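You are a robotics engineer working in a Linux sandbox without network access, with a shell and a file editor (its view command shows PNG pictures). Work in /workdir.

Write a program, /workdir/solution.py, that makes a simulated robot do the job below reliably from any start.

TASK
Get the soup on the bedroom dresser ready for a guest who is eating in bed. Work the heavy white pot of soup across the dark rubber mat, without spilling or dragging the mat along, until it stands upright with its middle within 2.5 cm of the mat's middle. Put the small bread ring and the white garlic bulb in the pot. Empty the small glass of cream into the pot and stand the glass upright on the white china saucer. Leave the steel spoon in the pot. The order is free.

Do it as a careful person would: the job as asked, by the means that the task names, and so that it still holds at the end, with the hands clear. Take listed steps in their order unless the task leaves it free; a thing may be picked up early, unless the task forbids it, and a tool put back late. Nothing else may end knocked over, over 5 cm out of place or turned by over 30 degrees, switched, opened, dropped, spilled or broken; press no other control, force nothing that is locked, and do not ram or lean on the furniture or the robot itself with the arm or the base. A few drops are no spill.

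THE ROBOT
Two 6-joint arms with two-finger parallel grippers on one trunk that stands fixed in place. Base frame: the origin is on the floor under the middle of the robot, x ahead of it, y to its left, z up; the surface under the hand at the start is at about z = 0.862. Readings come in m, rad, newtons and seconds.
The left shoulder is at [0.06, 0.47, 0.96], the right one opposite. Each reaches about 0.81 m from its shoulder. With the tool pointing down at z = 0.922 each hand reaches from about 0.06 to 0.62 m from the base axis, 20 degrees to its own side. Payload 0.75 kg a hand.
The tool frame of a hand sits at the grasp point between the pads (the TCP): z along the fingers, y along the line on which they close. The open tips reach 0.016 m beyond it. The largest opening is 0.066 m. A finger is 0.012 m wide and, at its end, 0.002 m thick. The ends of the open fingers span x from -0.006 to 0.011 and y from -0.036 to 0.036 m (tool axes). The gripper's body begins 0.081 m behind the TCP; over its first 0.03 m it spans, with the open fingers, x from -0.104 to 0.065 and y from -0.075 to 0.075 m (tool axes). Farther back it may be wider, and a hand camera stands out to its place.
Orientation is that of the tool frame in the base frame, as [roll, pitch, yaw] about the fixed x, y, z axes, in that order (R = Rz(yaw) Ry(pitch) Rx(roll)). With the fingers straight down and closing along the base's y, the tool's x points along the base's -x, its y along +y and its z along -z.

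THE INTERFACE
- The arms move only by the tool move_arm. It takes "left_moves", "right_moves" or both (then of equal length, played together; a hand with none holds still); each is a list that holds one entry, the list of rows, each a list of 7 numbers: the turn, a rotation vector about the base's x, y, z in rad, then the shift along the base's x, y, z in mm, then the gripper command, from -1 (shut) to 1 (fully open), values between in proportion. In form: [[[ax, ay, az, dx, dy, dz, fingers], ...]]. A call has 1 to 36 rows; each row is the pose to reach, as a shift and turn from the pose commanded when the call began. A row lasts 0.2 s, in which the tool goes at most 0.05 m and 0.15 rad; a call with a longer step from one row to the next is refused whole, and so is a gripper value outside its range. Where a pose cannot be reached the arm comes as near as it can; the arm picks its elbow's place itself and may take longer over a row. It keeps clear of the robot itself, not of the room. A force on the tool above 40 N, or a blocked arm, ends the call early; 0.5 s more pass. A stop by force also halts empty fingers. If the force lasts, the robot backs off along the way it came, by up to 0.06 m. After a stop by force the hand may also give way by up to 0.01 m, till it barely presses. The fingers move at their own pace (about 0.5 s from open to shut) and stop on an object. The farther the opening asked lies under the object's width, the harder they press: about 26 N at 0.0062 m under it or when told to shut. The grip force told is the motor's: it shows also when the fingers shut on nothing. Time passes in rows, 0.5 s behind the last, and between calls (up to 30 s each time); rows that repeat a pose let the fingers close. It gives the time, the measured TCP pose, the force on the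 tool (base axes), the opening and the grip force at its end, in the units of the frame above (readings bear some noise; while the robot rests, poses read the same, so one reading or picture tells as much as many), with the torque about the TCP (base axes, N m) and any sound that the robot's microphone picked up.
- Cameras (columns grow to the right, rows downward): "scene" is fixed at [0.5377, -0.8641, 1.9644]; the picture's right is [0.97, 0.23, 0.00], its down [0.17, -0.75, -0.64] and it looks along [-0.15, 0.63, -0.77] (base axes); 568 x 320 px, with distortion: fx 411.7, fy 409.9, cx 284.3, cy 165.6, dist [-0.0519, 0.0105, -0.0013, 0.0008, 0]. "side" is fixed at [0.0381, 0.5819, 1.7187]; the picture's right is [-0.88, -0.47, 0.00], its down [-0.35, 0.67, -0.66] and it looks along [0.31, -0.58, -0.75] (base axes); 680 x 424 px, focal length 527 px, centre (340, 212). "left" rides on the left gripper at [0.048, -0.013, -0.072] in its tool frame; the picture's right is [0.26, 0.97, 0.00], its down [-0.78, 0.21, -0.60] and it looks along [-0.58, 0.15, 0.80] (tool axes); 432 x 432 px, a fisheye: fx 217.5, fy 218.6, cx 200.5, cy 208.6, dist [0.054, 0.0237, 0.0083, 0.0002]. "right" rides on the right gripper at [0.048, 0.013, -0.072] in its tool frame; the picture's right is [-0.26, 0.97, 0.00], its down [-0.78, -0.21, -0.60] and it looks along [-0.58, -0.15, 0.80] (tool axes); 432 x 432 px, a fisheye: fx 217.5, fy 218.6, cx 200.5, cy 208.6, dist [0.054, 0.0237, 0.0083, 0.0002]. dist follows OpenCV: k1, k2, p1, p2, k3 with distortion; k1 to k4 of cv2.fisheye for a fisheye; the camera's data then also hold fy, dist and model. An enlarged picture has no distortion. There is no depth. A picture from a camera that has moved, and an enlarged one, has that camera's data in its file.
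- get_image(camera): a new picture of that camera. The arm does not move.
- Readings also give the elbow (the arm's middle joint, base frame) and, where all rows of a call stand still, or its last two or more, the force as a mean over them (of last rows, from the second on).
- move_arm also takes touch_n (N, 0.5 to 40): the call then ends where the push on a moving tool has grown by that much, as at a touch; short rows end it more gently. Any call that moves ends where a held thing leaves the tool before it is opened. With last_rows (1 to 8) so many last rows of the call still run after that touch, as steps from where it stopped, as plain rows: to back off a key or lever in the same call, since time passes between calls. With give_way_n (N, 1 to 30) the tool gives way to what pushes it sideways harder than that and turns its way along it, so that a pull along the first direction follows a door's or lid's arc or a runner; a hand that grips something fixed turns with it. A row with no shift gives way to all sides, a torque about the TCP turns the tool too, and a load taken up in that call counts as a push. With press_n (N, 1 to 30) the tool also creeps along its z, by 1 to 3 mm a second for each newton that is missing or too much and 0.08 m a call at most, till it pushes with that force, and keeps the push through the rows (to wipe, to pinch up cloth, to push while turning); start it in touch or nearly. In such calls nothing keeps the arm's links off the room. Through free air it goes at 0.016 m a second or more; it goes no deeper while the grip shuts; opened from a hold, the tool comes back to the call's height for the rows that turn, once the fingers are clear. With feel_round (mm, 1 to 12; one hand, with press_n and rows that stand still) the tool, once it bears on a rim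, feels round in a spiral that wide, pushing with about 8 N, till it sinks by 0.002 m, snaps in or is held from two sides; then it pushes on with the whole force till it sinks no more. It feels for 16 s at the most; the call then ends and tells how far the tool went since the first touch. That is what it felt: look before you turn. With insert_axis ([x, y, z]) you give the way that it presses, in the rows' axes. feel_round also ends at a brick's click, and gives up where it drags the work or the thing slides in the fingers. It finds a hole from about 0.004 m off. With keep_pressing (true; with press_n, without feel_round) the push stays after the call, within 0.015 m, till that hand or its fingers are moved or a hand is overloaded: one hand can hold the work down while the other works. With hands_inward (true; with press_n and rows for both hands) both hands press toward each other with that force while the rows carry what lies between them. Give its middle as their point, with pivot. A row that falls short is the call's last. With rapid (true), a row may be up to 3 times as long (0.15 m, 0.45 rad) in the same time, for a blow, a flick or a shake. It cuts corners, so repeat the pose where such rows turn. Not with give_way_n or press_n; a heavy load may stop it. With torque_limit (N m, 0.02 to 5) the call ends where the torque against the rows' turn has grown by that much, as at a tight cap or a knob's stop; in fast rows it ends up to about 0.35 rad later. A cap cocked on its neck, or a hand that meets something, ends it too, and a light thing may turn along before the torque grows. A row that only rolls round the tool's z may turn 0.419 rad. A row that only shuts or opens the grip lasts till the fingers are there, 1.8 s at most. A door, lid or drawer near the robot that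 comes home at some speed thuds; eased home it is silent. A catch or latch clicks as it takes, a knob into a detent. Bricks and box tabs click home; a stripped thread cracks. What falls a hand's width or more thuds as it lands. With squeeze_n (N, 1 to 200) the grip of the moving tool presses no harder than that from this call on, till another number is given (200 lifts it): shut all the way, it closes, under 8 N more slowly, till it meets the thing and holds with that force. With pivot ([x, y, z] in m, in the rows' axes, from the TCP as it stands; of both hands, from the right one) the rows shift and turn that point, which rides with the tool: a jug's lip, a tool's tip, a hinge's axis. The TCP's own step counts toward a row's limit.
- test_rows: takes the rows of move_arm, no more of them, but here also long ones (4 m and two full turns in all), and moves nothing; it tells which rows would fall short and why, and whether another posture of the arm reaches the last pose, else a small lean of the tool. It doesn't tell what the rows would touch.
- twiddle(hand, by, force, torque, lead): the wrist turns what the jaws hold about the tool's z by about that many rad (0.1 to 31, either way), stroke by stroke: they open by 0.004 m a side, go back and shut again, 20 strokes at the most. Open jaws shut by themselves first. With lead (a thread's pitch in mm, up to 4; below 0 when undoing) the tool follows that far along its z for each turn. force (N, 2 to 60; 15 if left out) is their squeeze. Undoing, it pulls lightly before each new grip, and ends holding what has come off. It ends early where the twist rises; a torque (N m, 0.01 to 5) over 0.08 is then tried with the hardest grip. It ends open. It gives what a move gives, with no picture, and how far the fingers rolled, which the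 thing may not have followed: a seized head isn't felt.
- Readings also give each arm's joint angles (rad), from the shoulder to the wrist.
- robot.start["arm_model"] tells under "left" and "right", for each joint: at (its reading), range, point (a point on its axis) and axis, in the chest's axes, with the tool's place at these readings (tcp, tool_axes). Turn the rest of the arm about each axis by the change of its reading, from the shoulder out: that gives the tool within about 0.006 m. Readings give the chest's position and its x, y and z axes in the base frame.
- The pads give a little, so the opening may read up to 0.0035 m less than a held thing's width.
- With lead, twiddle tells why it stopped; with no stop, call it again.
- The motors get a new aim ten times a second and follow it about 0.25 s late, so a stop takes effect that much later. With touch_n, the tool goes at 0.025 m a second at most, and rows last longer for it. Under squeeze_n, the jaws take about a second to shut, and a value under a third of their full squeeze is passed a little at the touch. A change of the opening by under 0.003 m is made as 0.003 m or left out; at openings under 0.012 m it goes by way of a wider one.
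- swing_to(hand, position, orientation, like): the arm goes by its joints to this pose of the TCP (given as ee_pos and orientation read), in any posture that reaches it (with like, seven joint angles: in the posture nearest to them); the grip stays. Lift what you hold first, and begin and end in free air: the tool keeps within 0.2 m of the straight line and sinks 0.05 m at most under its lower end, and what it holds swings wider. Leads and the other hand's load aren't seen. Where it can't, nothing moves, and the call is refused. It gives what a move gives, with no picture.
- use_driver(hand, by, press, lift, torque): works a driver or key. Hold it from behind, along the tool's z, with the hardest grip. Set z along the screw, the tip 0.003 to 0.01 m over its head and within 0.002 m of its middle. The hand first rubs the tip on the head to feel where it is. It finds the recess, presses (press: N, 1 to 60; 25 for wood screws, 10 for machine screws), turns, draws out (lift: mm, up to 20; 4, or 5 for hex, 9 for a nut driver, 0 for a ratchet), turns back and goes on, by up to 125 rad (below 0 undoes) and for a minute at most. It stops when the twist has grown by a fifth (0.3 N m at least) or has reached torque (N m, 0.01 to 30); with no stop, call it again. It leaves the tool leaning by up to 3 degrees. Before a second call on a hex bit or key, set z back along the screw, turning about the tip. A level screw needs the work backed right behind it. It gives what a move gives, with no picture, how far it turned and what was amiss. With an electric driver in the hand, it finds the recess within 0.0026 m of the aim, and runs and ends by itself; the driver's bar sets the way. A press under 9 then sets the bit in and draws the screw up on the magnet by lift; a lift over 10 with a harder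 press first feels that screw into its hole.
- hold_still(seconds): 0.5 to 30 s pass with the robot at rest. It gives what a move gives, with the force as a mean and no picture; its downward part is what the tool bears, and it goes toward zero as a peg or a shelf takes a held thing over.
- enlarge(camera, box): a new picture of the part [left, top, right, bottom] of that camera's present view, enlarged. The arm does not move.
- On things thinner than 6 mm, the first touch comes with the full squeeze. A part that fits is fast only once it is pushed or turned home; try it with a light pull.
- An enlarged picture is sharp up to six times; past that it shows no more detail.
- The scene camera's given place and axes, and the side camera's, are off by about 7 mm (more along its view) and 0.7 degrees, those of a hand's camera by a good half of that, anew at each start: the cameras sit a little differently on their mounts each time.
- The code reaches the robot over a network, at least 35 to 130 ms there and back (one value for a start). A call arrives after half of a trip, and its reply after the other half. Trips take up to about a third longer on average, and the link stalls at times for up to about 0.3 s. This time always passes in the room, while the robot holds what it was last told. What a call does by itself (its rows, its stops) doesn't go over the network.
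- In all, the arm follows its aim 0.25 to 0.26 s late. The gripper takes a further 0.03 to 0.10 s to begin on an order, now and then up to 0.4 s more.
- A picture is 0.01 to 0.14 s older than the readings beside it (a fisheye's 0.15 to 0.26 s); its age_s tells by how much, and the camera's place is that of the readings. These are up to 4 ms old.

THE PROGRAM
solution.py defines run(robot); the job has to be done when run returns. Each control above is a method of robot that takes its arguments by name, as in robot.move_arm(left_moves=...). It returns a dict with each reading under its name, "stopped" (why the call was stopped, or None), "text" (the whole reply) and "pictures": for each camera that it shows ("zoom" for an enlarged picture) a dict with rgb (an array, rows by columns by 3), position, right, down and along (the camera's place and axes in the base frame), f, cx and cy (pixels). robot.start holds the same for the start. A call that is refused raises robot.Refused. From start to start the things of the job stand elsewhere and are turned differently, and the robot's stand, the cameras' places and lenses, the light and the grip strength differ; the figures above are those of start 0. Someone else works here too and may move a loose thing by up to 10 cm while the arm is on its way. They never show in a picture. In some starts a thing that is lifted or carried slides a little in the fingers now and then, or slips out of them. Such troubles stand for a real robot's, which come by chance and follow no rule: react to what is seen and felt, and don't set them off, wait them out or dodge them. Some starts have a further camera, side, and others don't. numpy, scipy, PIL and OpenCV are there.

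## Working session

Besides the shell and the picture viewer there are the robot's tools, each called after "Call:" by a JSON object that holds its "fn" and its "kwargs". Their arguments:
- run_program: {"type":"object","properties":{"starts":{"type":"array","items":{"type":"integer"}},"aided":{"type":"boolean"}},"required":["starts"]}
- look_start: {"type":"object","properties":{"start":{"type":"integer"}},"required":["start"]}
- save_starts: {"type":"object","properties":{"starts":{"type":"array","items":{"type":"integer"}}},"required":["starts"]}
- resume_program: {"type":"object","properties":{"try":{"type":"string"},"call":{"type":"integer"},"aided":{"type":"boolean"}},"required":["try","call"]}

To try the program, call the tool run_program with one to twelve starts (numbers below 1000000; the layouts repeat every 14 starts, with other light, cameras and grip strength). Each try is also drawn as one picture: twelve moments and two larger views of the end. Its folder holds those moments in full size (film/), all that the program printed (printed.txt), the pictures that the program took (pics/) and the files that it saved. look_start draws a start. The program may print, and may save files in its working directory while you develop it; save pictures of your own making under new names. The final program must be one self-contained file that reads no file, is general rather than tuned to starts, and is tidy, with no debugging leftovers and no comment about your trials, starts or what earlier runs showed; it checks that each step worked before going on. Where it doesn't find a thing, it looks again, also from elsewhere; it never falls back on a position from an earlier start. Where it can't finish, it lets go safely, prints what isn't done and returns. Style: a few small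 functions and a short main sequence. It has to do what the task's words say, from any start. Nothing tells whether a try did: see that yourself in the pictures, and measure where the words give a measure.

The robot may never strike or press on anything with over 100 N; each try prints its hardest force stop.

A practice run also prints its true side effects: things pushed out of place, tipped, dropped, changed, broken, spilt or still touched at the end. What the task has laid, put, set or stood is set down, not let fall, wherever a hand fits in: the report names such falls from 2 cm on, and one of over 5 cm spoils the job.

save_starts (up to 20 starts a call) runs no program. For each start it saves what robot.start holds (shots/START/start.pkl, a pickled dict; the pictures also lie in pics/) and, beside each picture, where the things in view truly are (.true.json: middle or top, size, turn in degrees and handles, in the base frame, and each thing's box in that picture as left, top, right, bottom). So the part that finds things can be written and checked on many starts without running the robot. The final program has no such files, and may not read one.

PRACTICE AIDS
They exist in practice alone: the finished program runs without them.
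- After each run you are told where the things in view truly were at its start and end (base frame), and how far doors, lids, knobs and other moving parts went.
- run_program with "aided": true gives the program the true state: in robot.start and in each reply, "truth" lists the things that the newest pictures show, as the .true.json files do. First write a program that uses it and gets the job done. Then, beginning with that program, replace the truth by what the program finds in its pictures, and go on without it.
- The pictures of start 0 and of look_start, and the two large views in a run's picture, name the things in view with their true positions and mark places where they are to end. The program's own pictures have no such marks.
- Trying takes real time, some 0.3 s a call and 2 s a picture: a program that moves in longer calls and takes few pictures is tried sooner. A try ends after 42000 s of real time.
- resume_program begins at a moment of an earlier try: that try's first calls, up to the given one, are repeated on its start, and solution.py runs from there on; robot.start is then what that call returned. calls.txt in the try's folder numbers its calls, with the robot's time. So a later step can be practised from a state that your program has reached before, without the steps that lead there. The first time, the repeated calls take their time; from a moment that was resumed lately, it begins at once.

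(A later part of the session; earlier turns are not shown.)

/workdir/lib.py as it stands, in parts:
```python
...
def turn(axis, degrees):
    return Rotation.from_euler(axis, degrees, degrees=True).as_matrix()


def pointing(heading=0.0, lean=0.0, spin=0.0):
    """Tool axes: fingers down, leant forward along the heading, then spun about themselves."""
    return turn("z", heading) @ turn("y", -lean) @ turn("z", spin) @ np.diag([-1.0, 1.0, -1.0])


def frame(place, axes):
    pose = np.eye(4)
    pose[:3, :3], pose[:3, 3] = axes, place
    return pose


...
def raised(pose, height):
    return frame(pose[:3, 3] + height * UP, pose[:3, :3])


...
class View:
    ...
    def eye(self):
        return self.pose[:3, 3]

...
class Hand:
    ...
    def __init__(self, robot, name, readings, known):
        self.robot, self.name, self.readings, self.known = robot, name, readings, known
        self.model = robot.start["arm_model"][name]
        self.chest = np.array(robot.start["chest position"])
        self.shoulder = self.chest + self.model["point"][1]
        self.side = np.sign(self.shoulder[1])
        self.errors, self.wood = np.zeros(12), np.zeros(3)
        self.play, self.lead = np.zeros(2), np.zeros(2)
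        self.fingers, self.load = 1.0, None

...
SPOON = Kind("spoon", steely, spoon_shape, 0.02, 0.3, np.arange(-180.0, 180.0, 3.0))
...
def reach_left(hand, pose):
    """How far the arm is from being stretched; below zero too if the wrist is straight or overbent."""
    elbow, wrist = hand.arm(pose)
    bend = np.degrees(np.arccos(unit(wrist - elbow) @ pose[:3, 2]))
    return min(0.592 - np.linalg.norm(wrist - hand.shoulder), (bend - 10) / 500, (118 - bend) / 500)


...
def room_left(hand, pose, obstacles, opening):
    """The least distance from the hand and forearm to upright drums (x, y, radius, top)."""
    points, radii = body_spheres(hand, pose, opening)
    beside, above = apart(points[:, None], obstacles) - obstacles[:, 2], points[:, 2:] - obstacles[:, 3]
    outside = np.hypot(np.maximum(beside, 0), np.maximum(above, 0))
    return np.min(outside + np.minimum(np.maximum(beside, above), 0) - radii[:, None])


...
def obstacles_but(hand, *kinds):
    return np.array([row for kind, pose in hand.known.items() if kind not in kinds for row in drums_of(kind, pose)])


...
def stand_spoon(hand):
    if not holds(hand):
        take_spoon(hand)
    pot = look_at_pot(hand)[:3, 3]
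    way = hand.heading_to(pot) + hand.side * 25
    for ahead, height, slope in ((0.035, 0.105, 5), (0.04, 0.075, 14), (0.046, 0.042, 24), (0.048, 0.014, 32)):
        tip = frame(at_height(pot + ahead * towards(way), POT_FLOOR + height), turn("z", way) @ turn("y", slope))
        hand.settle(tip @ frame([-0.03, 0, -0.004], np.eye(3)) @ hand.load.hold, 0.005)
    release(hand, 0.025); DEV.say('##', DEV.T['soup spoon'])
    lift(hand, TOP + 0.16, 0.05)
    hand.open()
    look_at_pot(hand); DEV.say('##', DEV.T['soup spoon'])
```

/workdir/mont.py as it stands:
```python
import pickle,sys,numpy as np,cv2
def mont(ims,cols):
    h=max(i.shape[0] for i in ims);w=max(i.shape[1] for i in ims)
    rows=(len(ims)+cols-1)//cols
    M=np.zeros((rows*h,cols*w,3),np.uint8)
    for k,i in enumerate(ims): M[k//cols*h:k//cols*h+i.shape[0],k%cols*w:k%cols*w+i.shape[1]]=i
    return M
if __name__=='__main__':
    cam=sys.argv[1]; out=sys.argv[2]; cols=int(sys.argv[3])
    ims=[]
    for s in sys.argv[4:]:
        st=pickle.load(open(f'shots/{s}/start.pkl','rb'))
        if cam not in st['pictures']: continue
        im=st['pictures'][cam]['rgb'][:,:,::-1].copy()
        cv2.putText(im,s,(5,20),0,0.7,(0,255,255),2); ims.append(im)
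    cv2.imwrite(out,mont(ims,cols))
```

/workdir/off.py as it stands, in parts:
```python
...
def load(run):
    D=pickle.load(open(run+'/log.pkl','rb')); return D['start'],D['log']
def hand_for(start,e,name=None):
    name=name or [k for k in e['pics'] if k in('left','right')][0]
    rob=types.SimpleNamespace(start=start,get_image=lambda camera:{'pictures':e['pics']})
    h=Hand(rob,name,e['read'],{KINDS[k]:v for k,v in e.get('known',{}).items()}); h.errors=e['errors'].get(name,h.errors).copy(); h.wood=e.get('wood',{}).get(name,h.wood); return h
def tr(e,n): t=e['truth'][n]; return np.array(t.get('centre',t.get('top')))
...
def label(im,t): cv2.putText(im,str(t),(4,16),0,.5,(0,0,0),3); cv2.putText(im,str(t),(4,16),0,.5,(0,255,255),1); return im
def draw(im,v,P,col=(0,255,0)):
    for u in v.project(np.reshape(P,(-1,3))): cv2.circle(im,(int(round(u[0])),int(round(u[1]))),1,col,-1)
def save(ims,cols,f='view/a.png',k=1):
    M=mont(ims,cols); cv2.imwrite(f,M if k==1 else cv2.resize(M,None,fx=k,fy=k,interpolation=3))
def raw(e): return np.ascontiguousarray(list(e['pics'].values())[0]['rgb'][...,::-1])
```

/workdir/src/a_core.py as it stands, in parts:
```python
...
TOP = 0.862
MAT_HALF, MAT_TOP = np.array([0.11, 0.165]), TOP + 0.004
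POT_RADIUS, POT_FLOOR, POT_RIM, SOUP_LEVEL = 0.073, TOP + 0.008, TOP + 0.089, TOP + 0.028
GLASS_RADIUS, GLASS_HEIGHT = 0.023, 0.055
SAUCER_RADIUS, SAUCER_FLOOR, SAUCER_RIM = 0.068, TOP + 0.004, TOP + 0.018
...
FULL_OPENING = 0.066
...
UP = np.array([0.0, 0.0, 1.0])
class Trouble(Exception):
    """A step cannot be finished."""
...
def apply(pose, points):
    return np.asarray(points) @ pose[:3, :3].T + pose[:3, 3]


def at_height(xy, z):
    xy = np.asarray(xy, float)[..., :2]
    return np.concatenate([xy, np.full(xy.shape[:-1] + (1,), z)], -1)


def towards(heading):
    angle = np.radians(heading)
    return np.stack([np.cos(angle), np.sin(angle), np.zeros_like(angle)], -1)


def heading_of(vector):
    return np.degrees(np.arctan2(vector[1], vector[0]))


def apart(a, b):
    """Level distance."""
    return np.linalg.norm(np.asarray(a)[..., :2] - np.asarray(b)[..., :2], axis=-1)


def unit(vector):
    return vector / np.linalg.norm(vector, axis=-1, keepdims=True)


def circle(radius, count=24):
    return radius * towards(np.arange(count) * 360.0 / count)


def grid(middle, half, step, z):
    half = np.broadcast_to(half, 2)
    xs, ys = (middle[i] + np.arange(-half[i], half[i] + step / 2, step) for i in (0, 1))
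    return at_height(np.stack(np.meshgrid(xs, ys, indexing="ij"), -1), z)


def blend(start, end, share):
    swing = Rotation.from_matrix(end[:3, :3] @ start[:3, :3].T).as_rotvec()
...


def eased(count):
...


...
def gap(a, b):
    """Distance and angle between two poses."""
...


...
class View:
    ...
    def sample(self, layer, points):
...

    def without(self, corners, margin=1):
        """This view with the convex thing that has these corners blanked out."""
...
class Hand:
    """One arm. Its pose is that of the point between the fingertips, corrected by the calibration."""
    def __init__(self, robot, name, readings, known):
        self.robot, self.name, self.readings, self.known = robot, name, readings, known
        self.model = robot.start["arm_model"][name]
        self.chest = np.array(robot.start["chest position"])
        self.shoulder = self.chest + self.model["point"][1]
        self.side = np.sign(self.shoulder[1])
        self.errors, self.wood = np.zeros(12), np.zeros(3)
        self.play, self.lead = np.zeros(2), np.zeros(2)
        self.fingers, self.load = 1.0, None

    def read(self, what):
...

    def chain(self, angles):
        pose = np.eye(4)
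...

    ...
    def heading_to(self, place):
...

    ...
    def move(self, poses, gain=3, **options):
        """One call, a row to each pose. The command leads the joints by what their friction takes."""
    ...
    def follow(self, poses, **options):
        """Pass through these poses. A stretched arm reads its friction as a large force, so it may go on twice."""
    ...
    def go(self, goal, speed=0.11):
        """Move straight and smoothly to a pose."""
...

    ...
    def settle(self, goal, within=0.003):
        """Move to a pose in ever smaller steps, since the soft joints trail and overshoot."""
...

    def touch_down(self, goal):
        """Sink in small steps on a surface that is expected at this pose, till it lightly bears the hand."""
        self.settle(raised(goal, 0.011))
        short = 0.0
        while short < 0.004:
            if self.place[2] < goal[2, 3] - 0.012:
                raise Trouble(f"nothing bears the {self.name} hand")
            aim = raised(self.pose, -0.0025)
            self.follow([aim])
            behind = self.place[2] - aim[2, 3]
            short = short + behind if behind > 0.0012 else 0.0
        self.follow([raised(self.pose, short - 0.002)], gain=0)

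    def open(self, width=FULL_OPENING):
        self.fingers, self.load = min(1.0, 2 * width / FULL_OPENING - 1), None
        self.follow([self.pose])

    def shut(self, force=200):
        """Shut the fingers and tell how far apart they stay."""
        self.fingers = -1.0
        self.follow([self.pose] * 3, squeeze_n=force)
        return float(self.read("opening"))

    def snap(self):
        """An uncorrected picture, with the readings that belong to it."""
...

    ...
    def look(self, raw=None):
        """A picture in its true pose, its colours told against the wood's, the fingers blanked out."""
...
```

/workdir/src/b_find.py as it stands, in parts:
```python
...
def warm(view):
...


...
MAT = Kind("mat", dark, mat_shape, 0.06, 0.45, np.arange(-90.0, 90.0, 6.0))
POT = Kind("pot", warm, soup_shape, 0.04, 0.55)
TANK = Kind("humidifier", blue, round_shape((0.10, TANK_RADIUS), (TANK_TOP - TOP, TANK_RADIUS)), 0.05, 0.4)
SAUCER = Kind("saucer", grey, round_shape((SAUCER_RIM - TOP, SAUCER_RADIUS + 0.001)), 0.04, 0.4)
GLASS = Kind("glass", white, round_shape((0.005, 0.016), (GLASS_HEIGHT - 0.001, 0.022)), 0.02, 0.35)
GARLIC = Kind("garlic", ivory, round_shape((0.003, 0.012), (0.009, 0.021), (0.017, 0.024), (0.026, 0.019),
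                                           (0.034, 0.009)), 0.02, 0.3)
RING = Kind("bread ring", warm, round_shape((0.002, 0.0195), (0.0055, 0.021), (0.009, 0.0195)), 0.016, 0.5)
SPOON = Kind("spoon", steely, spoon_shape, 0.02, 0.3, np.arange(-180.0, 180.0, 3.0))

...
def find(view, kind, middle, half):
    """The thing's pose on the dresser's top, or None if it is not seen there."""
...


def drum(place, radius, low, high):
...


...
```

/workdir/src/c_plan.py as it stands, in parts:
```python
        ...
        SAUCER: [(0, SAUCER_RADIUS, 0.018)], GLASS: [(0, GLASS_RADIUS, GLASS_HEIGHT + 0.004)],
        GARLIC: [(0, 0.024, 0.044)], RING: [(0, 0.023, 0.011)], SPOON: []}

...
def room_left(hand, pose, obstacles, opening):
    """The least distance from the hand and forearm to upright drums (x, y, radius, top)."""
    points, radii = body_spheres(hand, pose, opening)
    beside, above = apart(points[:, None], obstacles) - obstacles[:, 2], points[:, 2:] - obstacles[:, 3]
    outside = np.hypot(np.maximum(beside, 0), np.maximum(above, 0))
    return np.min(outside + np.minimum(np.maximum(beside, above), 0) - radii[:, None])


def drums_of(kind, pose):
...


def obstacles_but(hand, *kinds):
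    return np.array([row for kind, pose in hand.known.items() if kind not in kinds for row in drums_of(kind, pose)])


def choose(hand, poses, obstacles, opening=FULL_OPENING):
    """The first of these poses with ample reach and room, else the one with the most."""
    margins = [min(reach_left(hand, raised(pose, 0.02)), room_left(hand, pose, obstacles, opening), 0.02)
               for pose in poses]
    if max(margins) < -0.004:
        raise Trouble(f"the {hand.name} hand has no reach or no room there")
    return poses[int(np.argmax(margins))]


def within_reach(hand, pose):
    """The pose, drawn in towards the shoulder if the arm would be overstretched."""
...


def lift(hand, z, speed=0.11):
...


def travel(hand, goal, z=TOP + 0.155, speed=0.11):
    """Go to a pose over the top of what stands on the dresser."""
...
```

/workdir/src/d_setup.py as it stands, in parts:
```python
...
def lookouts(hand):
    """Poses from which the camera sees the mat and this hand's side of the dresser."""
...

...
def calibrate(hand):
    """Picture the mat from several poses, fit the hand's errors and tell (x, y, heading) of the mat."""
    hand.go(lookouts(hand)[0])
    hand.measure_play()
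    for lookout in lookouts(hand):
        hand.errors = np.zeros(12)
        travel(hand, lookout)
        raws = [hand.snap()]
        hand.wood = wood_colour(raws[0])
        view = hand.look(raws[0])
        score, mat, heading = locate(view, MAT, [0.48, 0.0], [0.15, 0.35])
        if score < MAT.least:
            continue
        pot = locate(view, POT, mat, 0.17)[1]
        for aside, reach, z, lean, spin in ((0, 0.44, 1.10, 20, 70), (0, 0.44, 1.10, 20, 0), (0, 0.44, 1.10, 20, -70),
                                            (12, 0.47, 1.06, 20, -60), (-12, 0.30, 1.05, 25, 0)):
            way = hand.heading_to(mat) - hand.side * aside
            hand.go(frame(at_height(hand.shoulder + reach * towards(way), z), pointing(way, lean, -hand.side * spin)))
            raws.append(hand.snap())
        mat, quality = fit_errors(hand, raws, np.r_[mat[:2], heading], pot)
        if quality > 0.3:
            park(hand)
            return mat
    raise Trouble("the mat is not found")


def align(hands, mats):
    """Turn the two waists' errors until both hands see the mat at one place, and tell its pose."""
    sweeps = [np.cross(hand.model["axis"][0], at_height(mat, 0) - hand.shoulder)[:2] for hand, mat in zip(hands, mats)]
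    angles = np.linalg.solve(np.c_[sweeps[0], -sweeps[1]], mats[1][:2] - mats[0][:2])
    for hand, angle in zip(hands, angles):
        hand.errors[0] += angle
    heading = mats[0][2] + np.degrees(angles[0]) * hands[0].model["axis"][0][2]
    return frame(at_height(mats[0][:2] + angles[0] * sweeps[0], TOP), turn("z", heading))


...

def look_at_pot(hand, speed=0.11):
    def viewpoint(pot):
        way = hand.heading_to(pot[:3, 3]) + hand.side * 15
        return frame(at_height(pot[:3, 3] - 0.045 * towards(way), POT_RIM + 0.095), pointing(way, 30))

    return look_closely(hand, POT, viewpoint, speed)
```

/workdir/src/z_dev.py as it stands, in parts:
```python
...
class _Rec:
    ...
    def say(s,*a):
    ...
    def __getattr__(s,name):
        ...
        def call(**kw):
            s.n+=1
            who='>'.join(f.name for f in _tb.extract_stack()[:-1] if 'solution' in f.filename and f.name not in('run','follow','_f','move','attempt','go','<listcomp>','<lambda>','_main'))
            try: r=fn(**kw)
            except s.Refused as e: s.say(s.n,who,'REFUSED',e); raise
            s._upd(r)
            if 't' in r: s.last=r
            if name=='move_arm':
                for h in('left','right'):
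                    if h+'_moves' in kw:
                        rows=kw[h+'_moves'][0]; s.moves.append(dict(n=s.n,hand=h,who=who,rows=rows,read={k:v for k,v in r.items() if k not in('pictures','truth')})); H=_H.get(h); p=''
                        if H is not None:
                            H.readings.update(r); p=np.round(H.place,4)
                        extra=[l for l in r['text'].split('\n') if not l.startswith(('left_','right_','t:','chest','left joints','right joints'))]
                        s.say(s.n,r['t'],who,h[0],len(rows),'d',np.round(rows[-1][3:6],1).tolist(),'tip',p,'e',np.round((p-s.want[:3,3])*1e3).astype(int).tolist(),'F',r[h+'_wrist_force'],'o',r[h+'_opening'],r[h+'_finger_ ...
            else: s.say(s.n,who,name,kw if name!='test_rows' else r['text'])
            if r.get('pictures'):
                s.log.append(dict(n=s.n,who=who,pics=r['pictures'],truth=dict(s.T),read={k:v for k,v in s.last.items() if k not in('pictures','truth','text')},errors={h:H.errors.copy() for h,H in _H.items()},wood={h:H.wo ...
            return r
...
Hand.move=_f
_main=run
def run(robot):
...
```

```bash
cd /workdir && python3 - <<'E'
from off import *
for run in ['runs/008_start8','runs/009_start2','runs/009_start6']:
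    st,L=load(run); last=None; out=[]
    for e in L:
        t=e['truth']['soup spoon']; k=(*t['centre'],t['yaw'])
        if last is None or np.abs(np.subtract(k,last)*[1,1,0,.001]).max()>.01: out.append('%d %s'%(e['n'],k)); last=k
    print(run[5:],' | '.join(out))
print(st['arm_model']['right']['range'])
E
cat > sp3.py <<'E'
from off import *
st,L=load(sys.argv[1]); e=[e for e in L if 'stand_spoon' in e['who']][0]; h=hand_for(st,e); S=h.known[SPOON]; ob=obstacles_but(h,SPOON)
print({k.name:v[:2,3] for k,v in h.known.items()})
def m(spoon,opts):
    return max(min(reach_left(h,raised(p,.02)),room_left(h,p,ob,.03)) for p in [spoon@frame([-b,0,.005],turn('x',r)@pointing(0,l)) for r,b,l in opts])
A=list(itertools.product((0,4,8),(.1,.09),(28,24,20,15))); B=list(itertools.product((0,8,16),(.1,.08,.12,.14),(40,34,28,22,15,8)))
for dy in np.arange(.1,-.101,-.025):
    print('%5.0f'%(dy*1e3),'   '.join(' '.join(''.join('.#'[int(m(frame(S[:3,3]+[dx-.0655,dy,0],turn('z',t))@frame([.0655,0,0],np.eye(3)),o)<-.004)] if np.hypot(dx,dy)<.11 else ' ' for t in(-25,0,25)) for dx in np.arange(-.1,.101,.025)) for o in(A,B)))
E
python3 sp3.py runs/009_start6
```

```text
008_start8 4 (0.591, -0.118, 0.866, -90.0) | 106 (0.588, -0.233, 0.866, -90.0) | 206 (0.581, -0.284, 0.866, -116.0) | 240 (0.427, -0.085, 1.045, -60.0) | 246 (0.392, -0.099, 0.937, -74.0) | 251 (0.405, -0.1, 0.916, -81.0)
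009_start2 4 (0.591, -0.118, 0.866, -90.0) | 116 (0.58, -0.234, 0.866, -90.0) | 236 (0.622, -0.285, 0.866, -103.0) | 267 (0.426, -0.088, 1.055, -60.0) | 275 (0.387, -0.116, 0.928, -72.0) | 280 (0.407, -0.111, 0.917, -75.0)
009_start6 4 (0.591, -0.067, 0.866, -90.0) | 112 (0.582, -0.186, 0.866, -91.0) | 278 (0.593, -0.241, 0.866, -113.0) | 306 (0.414, -0.053, 1.044, -57.0) | 313 (0.383, -0.059, 0.936, -65.0) | 318 (0.4, -0.06, 0.917, -73.0)
[[-3.05433, 3.05433], [-1.81514, 1.22173], [0.0, 0.0], [0.03491, 3.10669], [-3.05433, 3.05433], [-1.8326, 2.19911], [-3.05433, 3.05433]]
{'mat': array([ 0.4265, -0.0511]), 'humidifier': array([0.5, 0.4]), 'pot': array([ 0.4265, -0.0533]), 'saucer': array([0.5767, 0.1811]), 'spoon': array([ 0.6593, -0.1853])}
  100             ##. ##. ##.                           ##. #.. #..            
   75     ### ##. ##. #.. #.. #.. #..           ##. ##. #.. ... ... #.. #..    
   50     ##. ##. #.. ... ... #.. #..           #.. #.. ... ... ... ... ...    
   25 #.. #.. #.. #.. ... ... ... #.. #..   ... ... ... ... ... ... ... ... ...
    0 ... ... ... ... ... ... ... ... #..   ... ... ... ... ... ... ... ... ...
  -25 ... ... ... ... ... ... ... ... ...   ... ... ... ... ... ... ... ... ...
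  -50     ... ... ... ... ... ... ...           ... ... ... ... ... ... ...    
  -75     ... ... ... ... ... ... ...           ... ... ... ... ... ... ...    
 -100             ... ... ...                           ... ... ...            
```

```bash
cd /workdir && cat > sp4.py <<'E'
from off import *
for run in sorted(glob.glob('runs/009_*'))[:4]:
    st,L=load(run)
    for who in('lay_spoon_aside','stand_spoon'):
        e=[e for e in L if who in e['who'] and 'take_spoon' in e['who'] and 'loc' in e][-1]; h=hand_for(st,e); r=e['loc'][0][3]; S=frame(r[1],turn('z',r[2])); ob=obstacles_but(h,SPOON)
        M={}
        for o in itertools.product((0,4,8,12),(.1,.09,.08,.12),(34,28,24,20,15)):
            p=S@frame([-o[1],0,.005],turn('x',o[0])@pointing(0,o[2])); M[o]=(round(reach_left(h,raised(p,.02))*1e3),round(room_left(h,p,ob,.03)*1e3))
        A=[o for o in M if o[0]<9 and o[1] in(.1,.09) and o[2]<30]
        a=max(A,key=lambda o:min(*M[o],20)); b=max(M,key=lambda o:min(*M[o],20))
        print(run[5:],who,'std',M[(0,.1,28)],'old',a,M[a],'wide',b,M[b])
E
python3 sp4.py
```

```text
009_start12 lay_spoon_aside std (17, 5) old (8, 0.09, 28) (28, 18) wide (8, 0.08, 28) (21, 20)
009_start12 stand_spoon std (75, 18) old (0, 0.1, 24) (82, 22) wide (0, 0.1, 24) (82, 22)
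009_start2 lay_spoon_aside std (46, 7) old (4, 0.1, 20) (31, 20) wide (4, 0.1, 20) (31, 20)
009_start2 stand_spoon std (75, 64) old (0, 0.1, 28) (75, 64) wide (0, 0.1, 34) (63, 53)
009_start3 lay_spoon_aside std (17, 6) old (8, 0.09, 28) (29, 18) wide (12, 0.1, 24) (35, 20)
009_start3 stand_spoon std (74, 23) old (0, 0.1, 28) (74, 23) wide (0, 0.1, 28) (74, 23)
009_start5 lay_spoon_aside std (44, 7) old (4, 0.1, 20) (30, 21) wide (4, 0.1, 20) (30, 21)
009_start5 stand_spoon std (66, 23) old (0, 0.1, 28) (66, 23) wide (0, 0.1, 28) (66, 23)
```

```bash
cd /workdir && python3 - <<'E'
def sub(f,*pairs):
    s=open(f).read()
    for a,b in pairs:
        assert s.count(a)==1,(f,a)
        s=s.replace(a,b)
    open(f,'w').write(s)
s=open('src/a_core.py').read()
a=s.index('    def touch_down'); b=s.index('    def open(')
sub('src/a_core.py',(s[a:b],'''    def touch_down(self, goal):
        """Sink in small steps on a surface that is expected at this pose, till it lightly bears the hand."""
        self.settle(raised(goal, 0.03), 0.004)
        self.go(raised(goal, 0.011), 0.05)
        short, firm = 0.0, np.clip(self.read("wrist_force")[2], 7, 11) + 6
        while short < 0.005 and self.read("wrist_force")[2] < firm:
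            if self.place[2] < goal[2, 3] - 0.014:
                raise Trouble(f"nothing bears the {self.name} hand")
            aim = raised(self.pose, -0.002)
            self.follow([aim], gain=1)
            behind = self.place[2] - aim[2, 3]
            short = short + behind if behind > 0.001 else 0.0

    def ease_off(self):
        """Rise till the fingertips just leave the surface that bears them."""
        clear = self.place[2] + 0.0006
        for _ in range(12):
            if self.place[2] < clear:
                self.follow([raised(self.pose, 0.0015)], gain=0)

'''),
('self.fingers, self.load = 1.0, None','self.fingers, self.load, self.view = 1.0, None, None'))
sub('src/b_find.py',('soup_shape, 0.04, 0.55','soup_shape, 0.04, 0.35'),('0.001)), 0.04, 0.4)','0.001)), 0.04, 0.38)'),('0.022)), 0.02, 0.35','0.022)), 0.02, 0.52'),
    ('0.009)), 0.02, 0.3)','0.009)), 0.02, 0.75)'),('spoon_shape, 0.02, 0.3,','spoon_shape, 0.02, 0.7,'),('TANK_RADIUS)), 0.05, 0.4)','TANK_RADIUS)), 0.05, 0.3)'))
sub('src/c_plan.py',('SPOON: []}','SPOON: [(0, 0.03, 0.008)]}'),
('- radii[:, None])\n','- radii[:, None], initial=1.0)\n'),
('''    return np.array([row for kind, pose in hand.known.items() if kind not in kinds for row in drums_of(kind, pose)])
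''','''    drums = [row for kind, pose in hand.known.items() if kind not in kinds for row in drums_of(kind, pose)]
    return np.reshape(drums, (-1, 4))


def without_things(view, known, kinds):
    for kind in set(kinds) & set(known):
        for x, y, radius, top in drums_of(kind, known[kind]):
            view = view.without(drum([x, y], radius + 0.003, TOP, top))
    return view


def clutter_round(hand, kind):
    """Low drums wherever the last picture shows neither wood nor the mat near a thing."""
    view = without_things(hand.view, hand.known, hand.known)
    points = grid(hand.known[kind][:3, 3], 0.07, 0.007, TOP).reshape(-1, 3)
    covered = (view.sample(view.tint, points) > 0.11) | (view.sample(view.light, points) < -0.8)
    off_mat = np.any(np.abs(apply(np.linalg.inv(hand.known[MAT]), points)[:, :2]) > MAT_HALF + 0.015, 1)
    return np.reshape([[x, y, 0.003, TOP + 0.03] for x, y, _ in points[covered & off_mat]], (-1, 4))
'''),('opening), 0.02)','opening), 0.017)'))
s=open('src/d_setup.py').read()
a=s.index('def align'); b=s.index('def look_at_pot')
sub('src/d_setup.py',
('"""Picture the mat from several poses, fit the hand\'s errors and tell (x, y, heading) of the mat."""','"""Picture the mat from several poses, fit the hand\'s errors and note the mat\'s (x, y, heading)."""'),
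('        mat, quality = fit_errors','        hand.mat, quality = fit_errors'),('            return mat\n','            return\n'),
(s[a:b],'''def align(first, second):
    """Turn the two waists' errors until both hands see the mat at one place, and tell its pose."""
    sweeps = [np.cross(hand.model["axis"][0], at_height(hand.mat, 0) - hand.shoulder)[:2] for hand in (first, second)]
    angles = np.linalg.solve(np.c_[sweeps[0], -sweeps[1]], second.mat[:2] - first.mat[:2])
    first.errors[0] += angles[0]
    second.errors[0] += angles[1]
    heading = first.mat[2] + np.degrees(angles[0]) * first.model["axis"][0][2]
    return frame(at_height(first.mat[:2] + angles[0] * sweeps[0], TOP), turn("z", heading))


LOOKALIKES = {MAT: [POT], RING: [POT], GLASS: [POT, TANK, SAUCER], SAUCER: [POT, TANK],
              GARLIC: [POT, SAUCER, GLASS, SPOON], SPOON: [POT, SAUCER, GLASS, GARLIC]}


def spot(hand, kind, middle, half):
    """Look for a thing from where the hand is, and note its pose if it is seen."""
    hand.view = hand.look()
    pose = find(without_things(hand.view, hand.known, LOOKALIKES.get(kind, [])), kind, middle, half)
    if pose is not None:
        hand.known[kind] = pose
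    return pose


def sightings(hand, kind):
    """The poses at which a thing shows from one lookout after another."""
    for lookout in lookouts(hand):
        travel(hand, lookout)
        pose = spot(hand, kind, [0.5, hand.side * 0.21], [0.23, 0.37])
        if pose is not None:
            yield pose


def seek(hand, kind):
    for pose in sightings(hand, kind):
        return pose
    raise Trouble(f"the {kind.name} is not found")


def look_round(hand):
    """Note where the things on this hand's side stand, so as to keep clear of them."""
    if hand.side > 0:
        travel(hand, frame([0.2, 0.3, 1.16], pointing(10, 38)))
        spot(hand, TANK, [0.5, 0.35], 0.25)
    for kind in (POT, SAUCER, GLASS) if hand.side > 0 else (GARLIC, RING):
        next(sightings(hand, kind), None)


def look_closely(hand, kind, viewpoint, speed=0.11):
    """Go to the viewpoint that belongs to a thing's pose, till a look from there finds it still in that pose."""
    last_seen = [hand.known[kind]] if kind in hand.known else []
    for before in itertools.chain(last_seen, sightings(hand, kind)):
        for _ in range(3):
            travel(hand, viewpoint(before), speed=speed)
            now = spot(hand, kind, before[:3, 3], 0.11)
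            if now is None:
                break
            if np.less(gap(now, before), (0.02, 10)).all():
                return now
            before = now
    raise Trouble(f"the {kind.name} is not found")


'''))
sub('src/a_core.py',('self.errors, self.wood = np.zeros(12), np.zeros(3)','self.errors, self.wood, self.mat = np.zeros(12), np.zeros(3), None'))
E
cat > src/e_steps.py <<'E'
# ---------------------------------------------------------------- taking and letting go

Load = collections.namedtuple("Load", "kind hold width taken_at")


def holds(hand):
    """Whether the load still keeps the fingers apart, once they have come to rest."""
    if hand.load is not None and hand.read("finger_force") < 3:
        hand.move([hand.pose] * 8)
    return hand.load is not None and hand.read("opening") > 0.5 * hand.load.width


def check_hold(hand):
    if not holds(hand):
        raise Trouble(f"the {hand.load.kind.name} has slipped out")


def grasp(hand, kind, force, widths):
    """Shut on a thing, lift it a little and note how it is held: the hand's pose as seen from the thing."""
    width = hand.shut(force)
    if not widths[0] < width < widths[1]:
        raise Trouble(f"the {kind.name} is not in the fingers")
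    pose, place = hand.pose, hand.known.pop(kind)[:3, 3]
    across = unit(at_height(pose[:3, 1], 0))
    thing = frame(place + across * (across @ (pose[:3, 3] - place)), turn("z", heading_of(across) - 90))
    hand.load = Load(kind, np.linalg.inv(thing) @ pose, width, pose)
    lift(hand, pose[2, 3] + 0.03, 0.04)
    check_hold(hand)


def release(hand, width):
    """Open the fingers this wide and tell the pose in which the load was left."""
    check_hold(hand)
    pose = hand.pose @ np.linalg.inv(hand.load.hold)
    hand.open(width)
    return pose


def let_go(hand):
    """Set a load down where it was taken, loosen the fingers and draw the hand clear."""
    if holds(hand):
        travel(hand, raised(hand.load.taken_at, 0.05), speed=0.07)
        hand.touch_down(hand.load.taken_at)
    hand.open(max(hand.read("opening") + 0.008, 0.036))
    lift(hand, TOP + 0.16, 0.07)


def check_in_pot(hand, kind, pose):
    """Look whether the pot stands round the place where a thing was left."""
    if apart(look_at_pot(hand)[:3, 3], pose[:3, 3]) > POT_RADIUS:
        raise Trouble(f"the {kind.name} has missed the pot")


# ---------------------------------------------------------------- the cream

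def grasp_glass(hand, grip):
    hand.settle(raised(grip, 0.045), 0.004)
    hand.settle(grip)
    grasp(hand, GLASS, 200, (0.03, 0.052))


def take_glass(hand):
    def plan(glass):
        place = glass[:3, 3]
        ways = hand.heading_to(place) + np.array([0, 10, -10, 20, -20, 30, -30, 45, 60])
        return choose(hand, [frame(place + 0.006 * towards(way) + 0.022 * UP, pointing(way, 30)) for way in ways],
                      obstacles_but(hand, GLASS))

    hand.open()
    grasp_glass(hand, plan(look_closely(hand, GLASS, lambda glass: raised(plan(glass), 0.055))))


def pouring_pose(hand, pot, tilt):
    """The hand's pose with the glass tilted about its lip, low over the pot."""
    way = hand.heading_to(pot[:3, 3])
    spout = way + 65 + 60 * tilt / 106
    axes = turn("z", spout) @ turn("y", tilt) @ turn("z", -45)
    ahead = np.interp(tilt, (40, 80), (0.018, 0.0)) * towards(spout) - 0.006 * towards(way)
    lip = at_height(pot[:3, 3] + ahead, POT_RIM + np.interp(tilt, (0, 25, 70, 106), (0.04, 0.03, 0.038, 0.06)))
    return frame(lip - axes @ (GLASS_RADIUS * towards(45.0) + GLASS_HEIGHT * UP), axes) @ hand.load.hold


def soup_is_creamy(hand):
    """Cream turns the red soup orange."""
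    points = grid(look_at_pot(hand)[:3, 3], 0.06, 0.005, SOUP_LEVEL).reshape(-1, 3)
    view = hand.view
    soup = points[view.sample(warm(view), points) > 0.9]
    return np.median(view.sample(view.log_colour[..., 1] - view.log_colour[..., 0], soup)) > -0.66


def pour_cream(hand):
    if not holds(hand):
        take_glass(hand)
    pot = look_at_pot(hand, 0.07)
    hand.settle(pouring_pose(hand, pot, 0), 0.005)
    check_hold(hand)
    for tilts in (np.linspace(0, 40, 11), np.linspace(40, 72, 11), np.linspace(72, 106, 11)):
        hand.follow([pouring_pose(hand, pot, tilt) for tilt in tilts[1:]])
    hand.follow([hand.pose] * 12)
    hand.follow([raised(pouring_pose(hand, pot, 106 * (1 - share)), 0.06 * share) for share in eased(30)])
    if not soup_is_creamy(hand):
        raise Trouble("the soup shows no cream")


def stand_glass(hand):
    def plan(saucer):
        place = at_height(saucer[:3, 3], SAUCER_FLOOR)
        way = hand.heading_to(place)
        shifts = np.vstack([np.zeros(3), circle(0.012, 8), circle(0.024, 12)])
        return choose(hand, [frame(place + shift, turn("z", way + aside)) @ hand.load.hold
                             for shift in shifts for aside in (0, 10, 20, 30)], obstacles_but(hand, SAUCER))

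    if not holds(hand):
        take_glass(hand)
    hand.touch_down(plan(look_closely(hand, SAUCER, lambda saucer: raised(plan(saucer), 0.09))))
    grip = hand.pose
    glass = hand.known[GLASS] = release(hand, FULL_OPENING)
    lift(hand, grip[2, 3] + 0.07, 0.05)
    above = hand.pose
    if apart(look_closely(hand, SAUCER, lambda _: above)[:3, 3], glass[:3, 3]) > 0.045:
        grasp_glass(hand, grip)
        raise Trouble("the glass has missed the saucer")


# ---------------------------------------------------------------- the pot

def pull_pot(hand):
    """Pinch the pot's wall and draw it to the mat's middle in short, slow strokes."""
    def plan(pot):
        wall = [0, hand.side * (POT_RADIUS - 0.002), POT_RIM - TOP - 0.03]
        return pot @ frame(wall, turn("x", -hand.side * 3) @ pointing(0, 20))

    hand.open(0.036)
    pot = look_closely(hand, POT, lambda pot: raised(plan(pot), 0.09))
    hand.settle(raised(plan(pot), 0.045), 0.005)
    hand.settle(plan(pot), 0.004)
    hand.shut()
    end = frame(hand.place + hand.known[MAT][:3, 3] - pot[:3, 3], hand.pose[:3, :3])
    for _ in range(12):
        rest = apart(hand.place, end[:3, 3])
        if rest > 0.003:
            hand.go(blend(hand.pose, end, min(1, 0.03 / rest)), 0.02)
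    let_go(hand)
    hand.open()


def pot_is_centred(hand):
    return apart(seek(hand, POT)[:3, 3], seek(hand, MAT)[:3, 3]) < 0.016


def centre_pot(hand):
    if not pot_is_centred(hand):
        pull_pot(hand)
        if not pot_is_centred(hand):
            raise Trouble("the pot is off the mat's middle")


# ---------------------------------------------------------------- the bread ring and the garlic

def hover_over(hand, kind, height):
    """Bring the open fingers over a round thing and tell the pose in which to grip it at this height."""
    def plan(food, obstacles):
        place = food[:3, 3] + height * UP
        return choose(hand, [frame(place, pointing(hand.heading_to(place) + aside, lean)) for lean in (8, 20, 30)
                             for aside in (0, 20, -20, 40, -40, 60, -60, 80, -80)], obstacles)

    hand.open()
    food = look_closely(hand, kind, lambda food: raised(plan(food, obstacles_but(hand, kind)), 0.06))
    grip = plan(food, np.vstack([obstacles_but(hand, kind), clutter_round(hand, kind)]))
    hand.settle(raised(grip, 0.04), 0.004)
    return grip


def lay_in_pot(hand, aside, ahead, lean):
    kind, pot = hand.load.kind, look_at_pot(hand)[:3, 3]
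    way = hand.heading_to(pot) + aside
    goal = frame(at_height(pot + ahead * towards(way), SOUP_LEVEL + 0.005), pointing(way, lean))
    way_in = [within_reach(hand, goal @ frame([0, 0, -back], np.eye(3))) for back in (0.09, 0.045, 0.0)]
    check_hold(hand)
    for pose in way_in:
        hand.settle(pose, 0.005)
    left_at = release(hand, hand.read("opening") + 0.009)
    for pose in way_in[-2::-1]:
        hand.go(pose, 0.06)
    check_in_pot(hand, kind, left_at)


def add_ring(hand):
    if not holds(hand):
        hand.touch_down(hover_over(hand, RING, 0.003))
        hand.ease_off()
        grasp(hand, RING, 10, (0.025, 0.052))
    lay_in_pot(hand, 0, -0.002, 10)


def add_garlic(hand):
    if not holds(hand):
        hand.settle(hover_over(hand, GARLIC, 0.012))
        grasp(hand, GARLIC, 10, (0.03, 0.056))
    lay_in_pot(hand, 35, 0.025, 16)


# ---------------------------------------------------------------- the spoon

def take_spoon(hand):
    def plan(spoon):
        return choose(hand, [spoon @ frame([-back, 0, 0.005], turn("x", roll) @ pointing(0, lean))
                             for roll in (0, 4, 8, 12) for back in (0.1, 0.09, 0.08, 0.12)
                             for lean in (28, 24, 20, 34, 15)], obstacles_but(hand, SPOON), 0.03)

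    hand.open()
    grip = plan(look_closely(hand, SPOON, lambda spoon: raised(plan(spoon), 0.06)))
    hand.open(0.03)
    hand.touch_down(grip)
    grasp(hand, SPOON, 200, (0.002, 0.014))


def lay_spoon_aside(hand):
    """Move the spoon to the mat's far corner, where the pot will not bar the way to it."""
    if not holds(hand):
        take_spoon(hand)
    spoon = hand.known[MAT] @ frame([MAT_HALF[0] + 0.124, hand.side * (MAT_HALF[1] - 0.033), 0], np.eye(3))
    hand.go(raised(spoon @ hand.load.hold, 0.03), 0.07)
    hand.touch_down(spoon @ hand.load.hold)
    release(hand, 0.03)
    hand.known[SPOON] = spoon
    lift(hand, TOP + 0.08, 0.07)
    hand.open()


def add_spoon(hand):
    """Lower the bowl to the pot's floor, with the handle over the rim."""
    if not holds(hand):
        take_spoon(hand)
    pot = look_at_pot(hand)[:3, 3]
    way = hand.heading_to(pot) + hand.side * 25
    check_hold(hand)
    for ahead, height, slope in ((0.035, 0.105, 5), (0.04, 0.075, 14), (0.046, 0.042, 24), (0.048, 0.014, 32)):
        tip = frame(at_height(pot + ahead * towards(way), POT_FLOOR + height), turn("z", way) @ turn("y", slope))
        hand.settle(tip @ frame([-0.03, 0, -0.004], np.eye(3)) @ hand.load.hold, 0.005)
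    left_at = release(hand, 0.025)
    lift(hand, TOP + 0.16, 0.05)
    hand.open()
    check_in_pot(hand, SPOON, left_at)


E
cat > src/f_main.py <<'E'
# ---------------------------------------------------------------- the job

def succeeds(step, hand):
    try:
        step(hand)
    except (Trouble, hand.robot.Refused) as trouble:
        print(f"{step.__name__}: {trouble}")
        return False
    return True


def attempt(step, hand, tries=4):
    """Do a step, starting afresh after trouble. If it will not work, let go and say so."""
    for _ in range(tries):
        if succeeds(step, hand):
            return True
        if not holds(hand):
            succeeds(let_go, hand)
    succeeds(let_go, hand)
    print("Not done:", step.__name__.replace("_", " "))
    return False


def run(robot):
    readings, known = dict(robot.start), {}
    left, right = (Hand(robot, name, readings, known) for name in ("left", "right"))
    if not (attempt(calibrate, right, 2) and attempt(calibrate, left, 2)):
        print("Not done: the whole job")
        return
    known[MAT] = align(right, left)
    for step in (look_round, pour_cream, stand_glass, park):
        attempt(step, left)
    for step in (look_round, lay_spoon_aside, centre_pot, add_ring, add_garlic, add_spoon, centre_pot, park):
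        attempt(step, right)
E
python3 - <<'E'
s=open('/workdir/src/z_dev.py').read()
s=s.replace("'attempt','go'","'attempt','succeeds','_s','_w','go'")
s=s.replace('''_main=run''','''def _snapped(fn,before):
    def _w(hand,*a):
        if before: hand.snap()
        r=fn(hand,*a)
        if not before: hand.snap()
        return r
    return _w
grasp=_snapped(grasp,False); release=_snapped(release,True)
_print=print
def print(*a,**k):
    if 'file' not in k: DEV.say('#!! PRINT',*a)
    _print(*a,**k)
_main=run''')
open('/workdir/src/z_dev.py','w').write(s)
E
echo > p0.py; ./build.sh p0.py; cat > c1.py <<'E'
from off import *
import time
ims=[]
for run in sorted(glob.glob('runs/00[89]_*')):
    st,L=load(run)
    e=[e for e in L if any(l[0]=='garlic' for l in e.get('loc',[]))][0]
    h=hand_for(st,e); t=time.time(); p=spot(h,POT,[.5,-.21],[.23,.37]); m=spot(h,MAT,[.5,-.21],[.23,.37])
    print(run[5:],'est',((p-m)[:2,3]*1e3).round(),'true',((tr(e,'small enamel pot')-tr(e,'bar mat'))[:2]*1e3).round(),'mat err',((m[:3,3]-tr(e,'bar mat'))[:2]*1e3).round(),'cal',((e['known']['mat'][:3,3]-tr(e,'bar mat'))[:2]*1e3).round(),heading_of(m[:3,0]).round(1),'%.1fs'%(time.time()-t))
    for k in(GARLIC,RING):
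        e=[e for e in L if any(l[0]==k.name for l in e.get('loc',[]))][-1]; h=hand_for(st,e); f=spot(h,k,e['loc'][0][1],.11); C=clutter_round(h,k)
        im=raw(e).copy(); draw(im,h.view,at_height(C,TOP),(0,0,255)); draw(im,h.view,k.shape(f[None,:3,3],0,h.view.eye,0))
        pl=f[:3,3]+(.012 if k is GARLIC else .003)*UP; ob=np.vstack([obstacles_but(h,k),C])
        g=choose(h,[frame(pl,pointing(h.heading_to(pl)+a,l)) for l in(8,20,30) for a in(0,20,-20,40,-40,60,-60,80,-80)],ob)
        for s in(-1,1): draw(im,h.view,apply(g,[[x,s*.033,0] for x in np.linspace(-.006,.006,12)]),(255,0,0))
        ims.append(label(im[:300],'%s %d'%(run[9:],room_left(h,g,ob,.066)*1e3)))
save(ims,5,k=.62)
E
python3 c1.py
```

```text
008_start1 est [-1.  6.] true [-1.  2.] mat err [ 3. -2.] cal [ 4. -3.] 0.3 1.2s
008_start4 est [-2.  4.] true [-1.  4.] mat err [12.  7.] cal [11.  6.] 0.7 1.3s
008_start8 est [-1.  7.] true [-2.  4.] mat err [5. 5.] cal [5. 3.] 0.3 1.2s
009_start12 est [-4.  2.] true [-3.  2.] mat err [ 7. -1.] cal [ 5. -0.] 0.0 1.2s
009_start2 est [ 0. -3.] true [ 0. -1.] mat err [ 3. -1.] cal [ 3. -3.] 0.0 1.3s
009_start3 est [-4.  1.] true [-4.  2.] mat err [ 5. -4.] cal [ 6. -5.] -1.0 1.3s
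009_start5 est [-6.  7.] true [-8.  1.] mat err [ 8. -6.] cal [ 9. -5.] -1.0 1.4s
009_start6 est [-7. -1.] true [-5.  0.] mat err [ 7. -1.] cal [ 6. -0.] -0.7 1.3s
009_start9 est [-4.  1.] true [-3.  2.] mat err [ 3. -2.] cal [ 3. -2.] -0.3 1.3s
```

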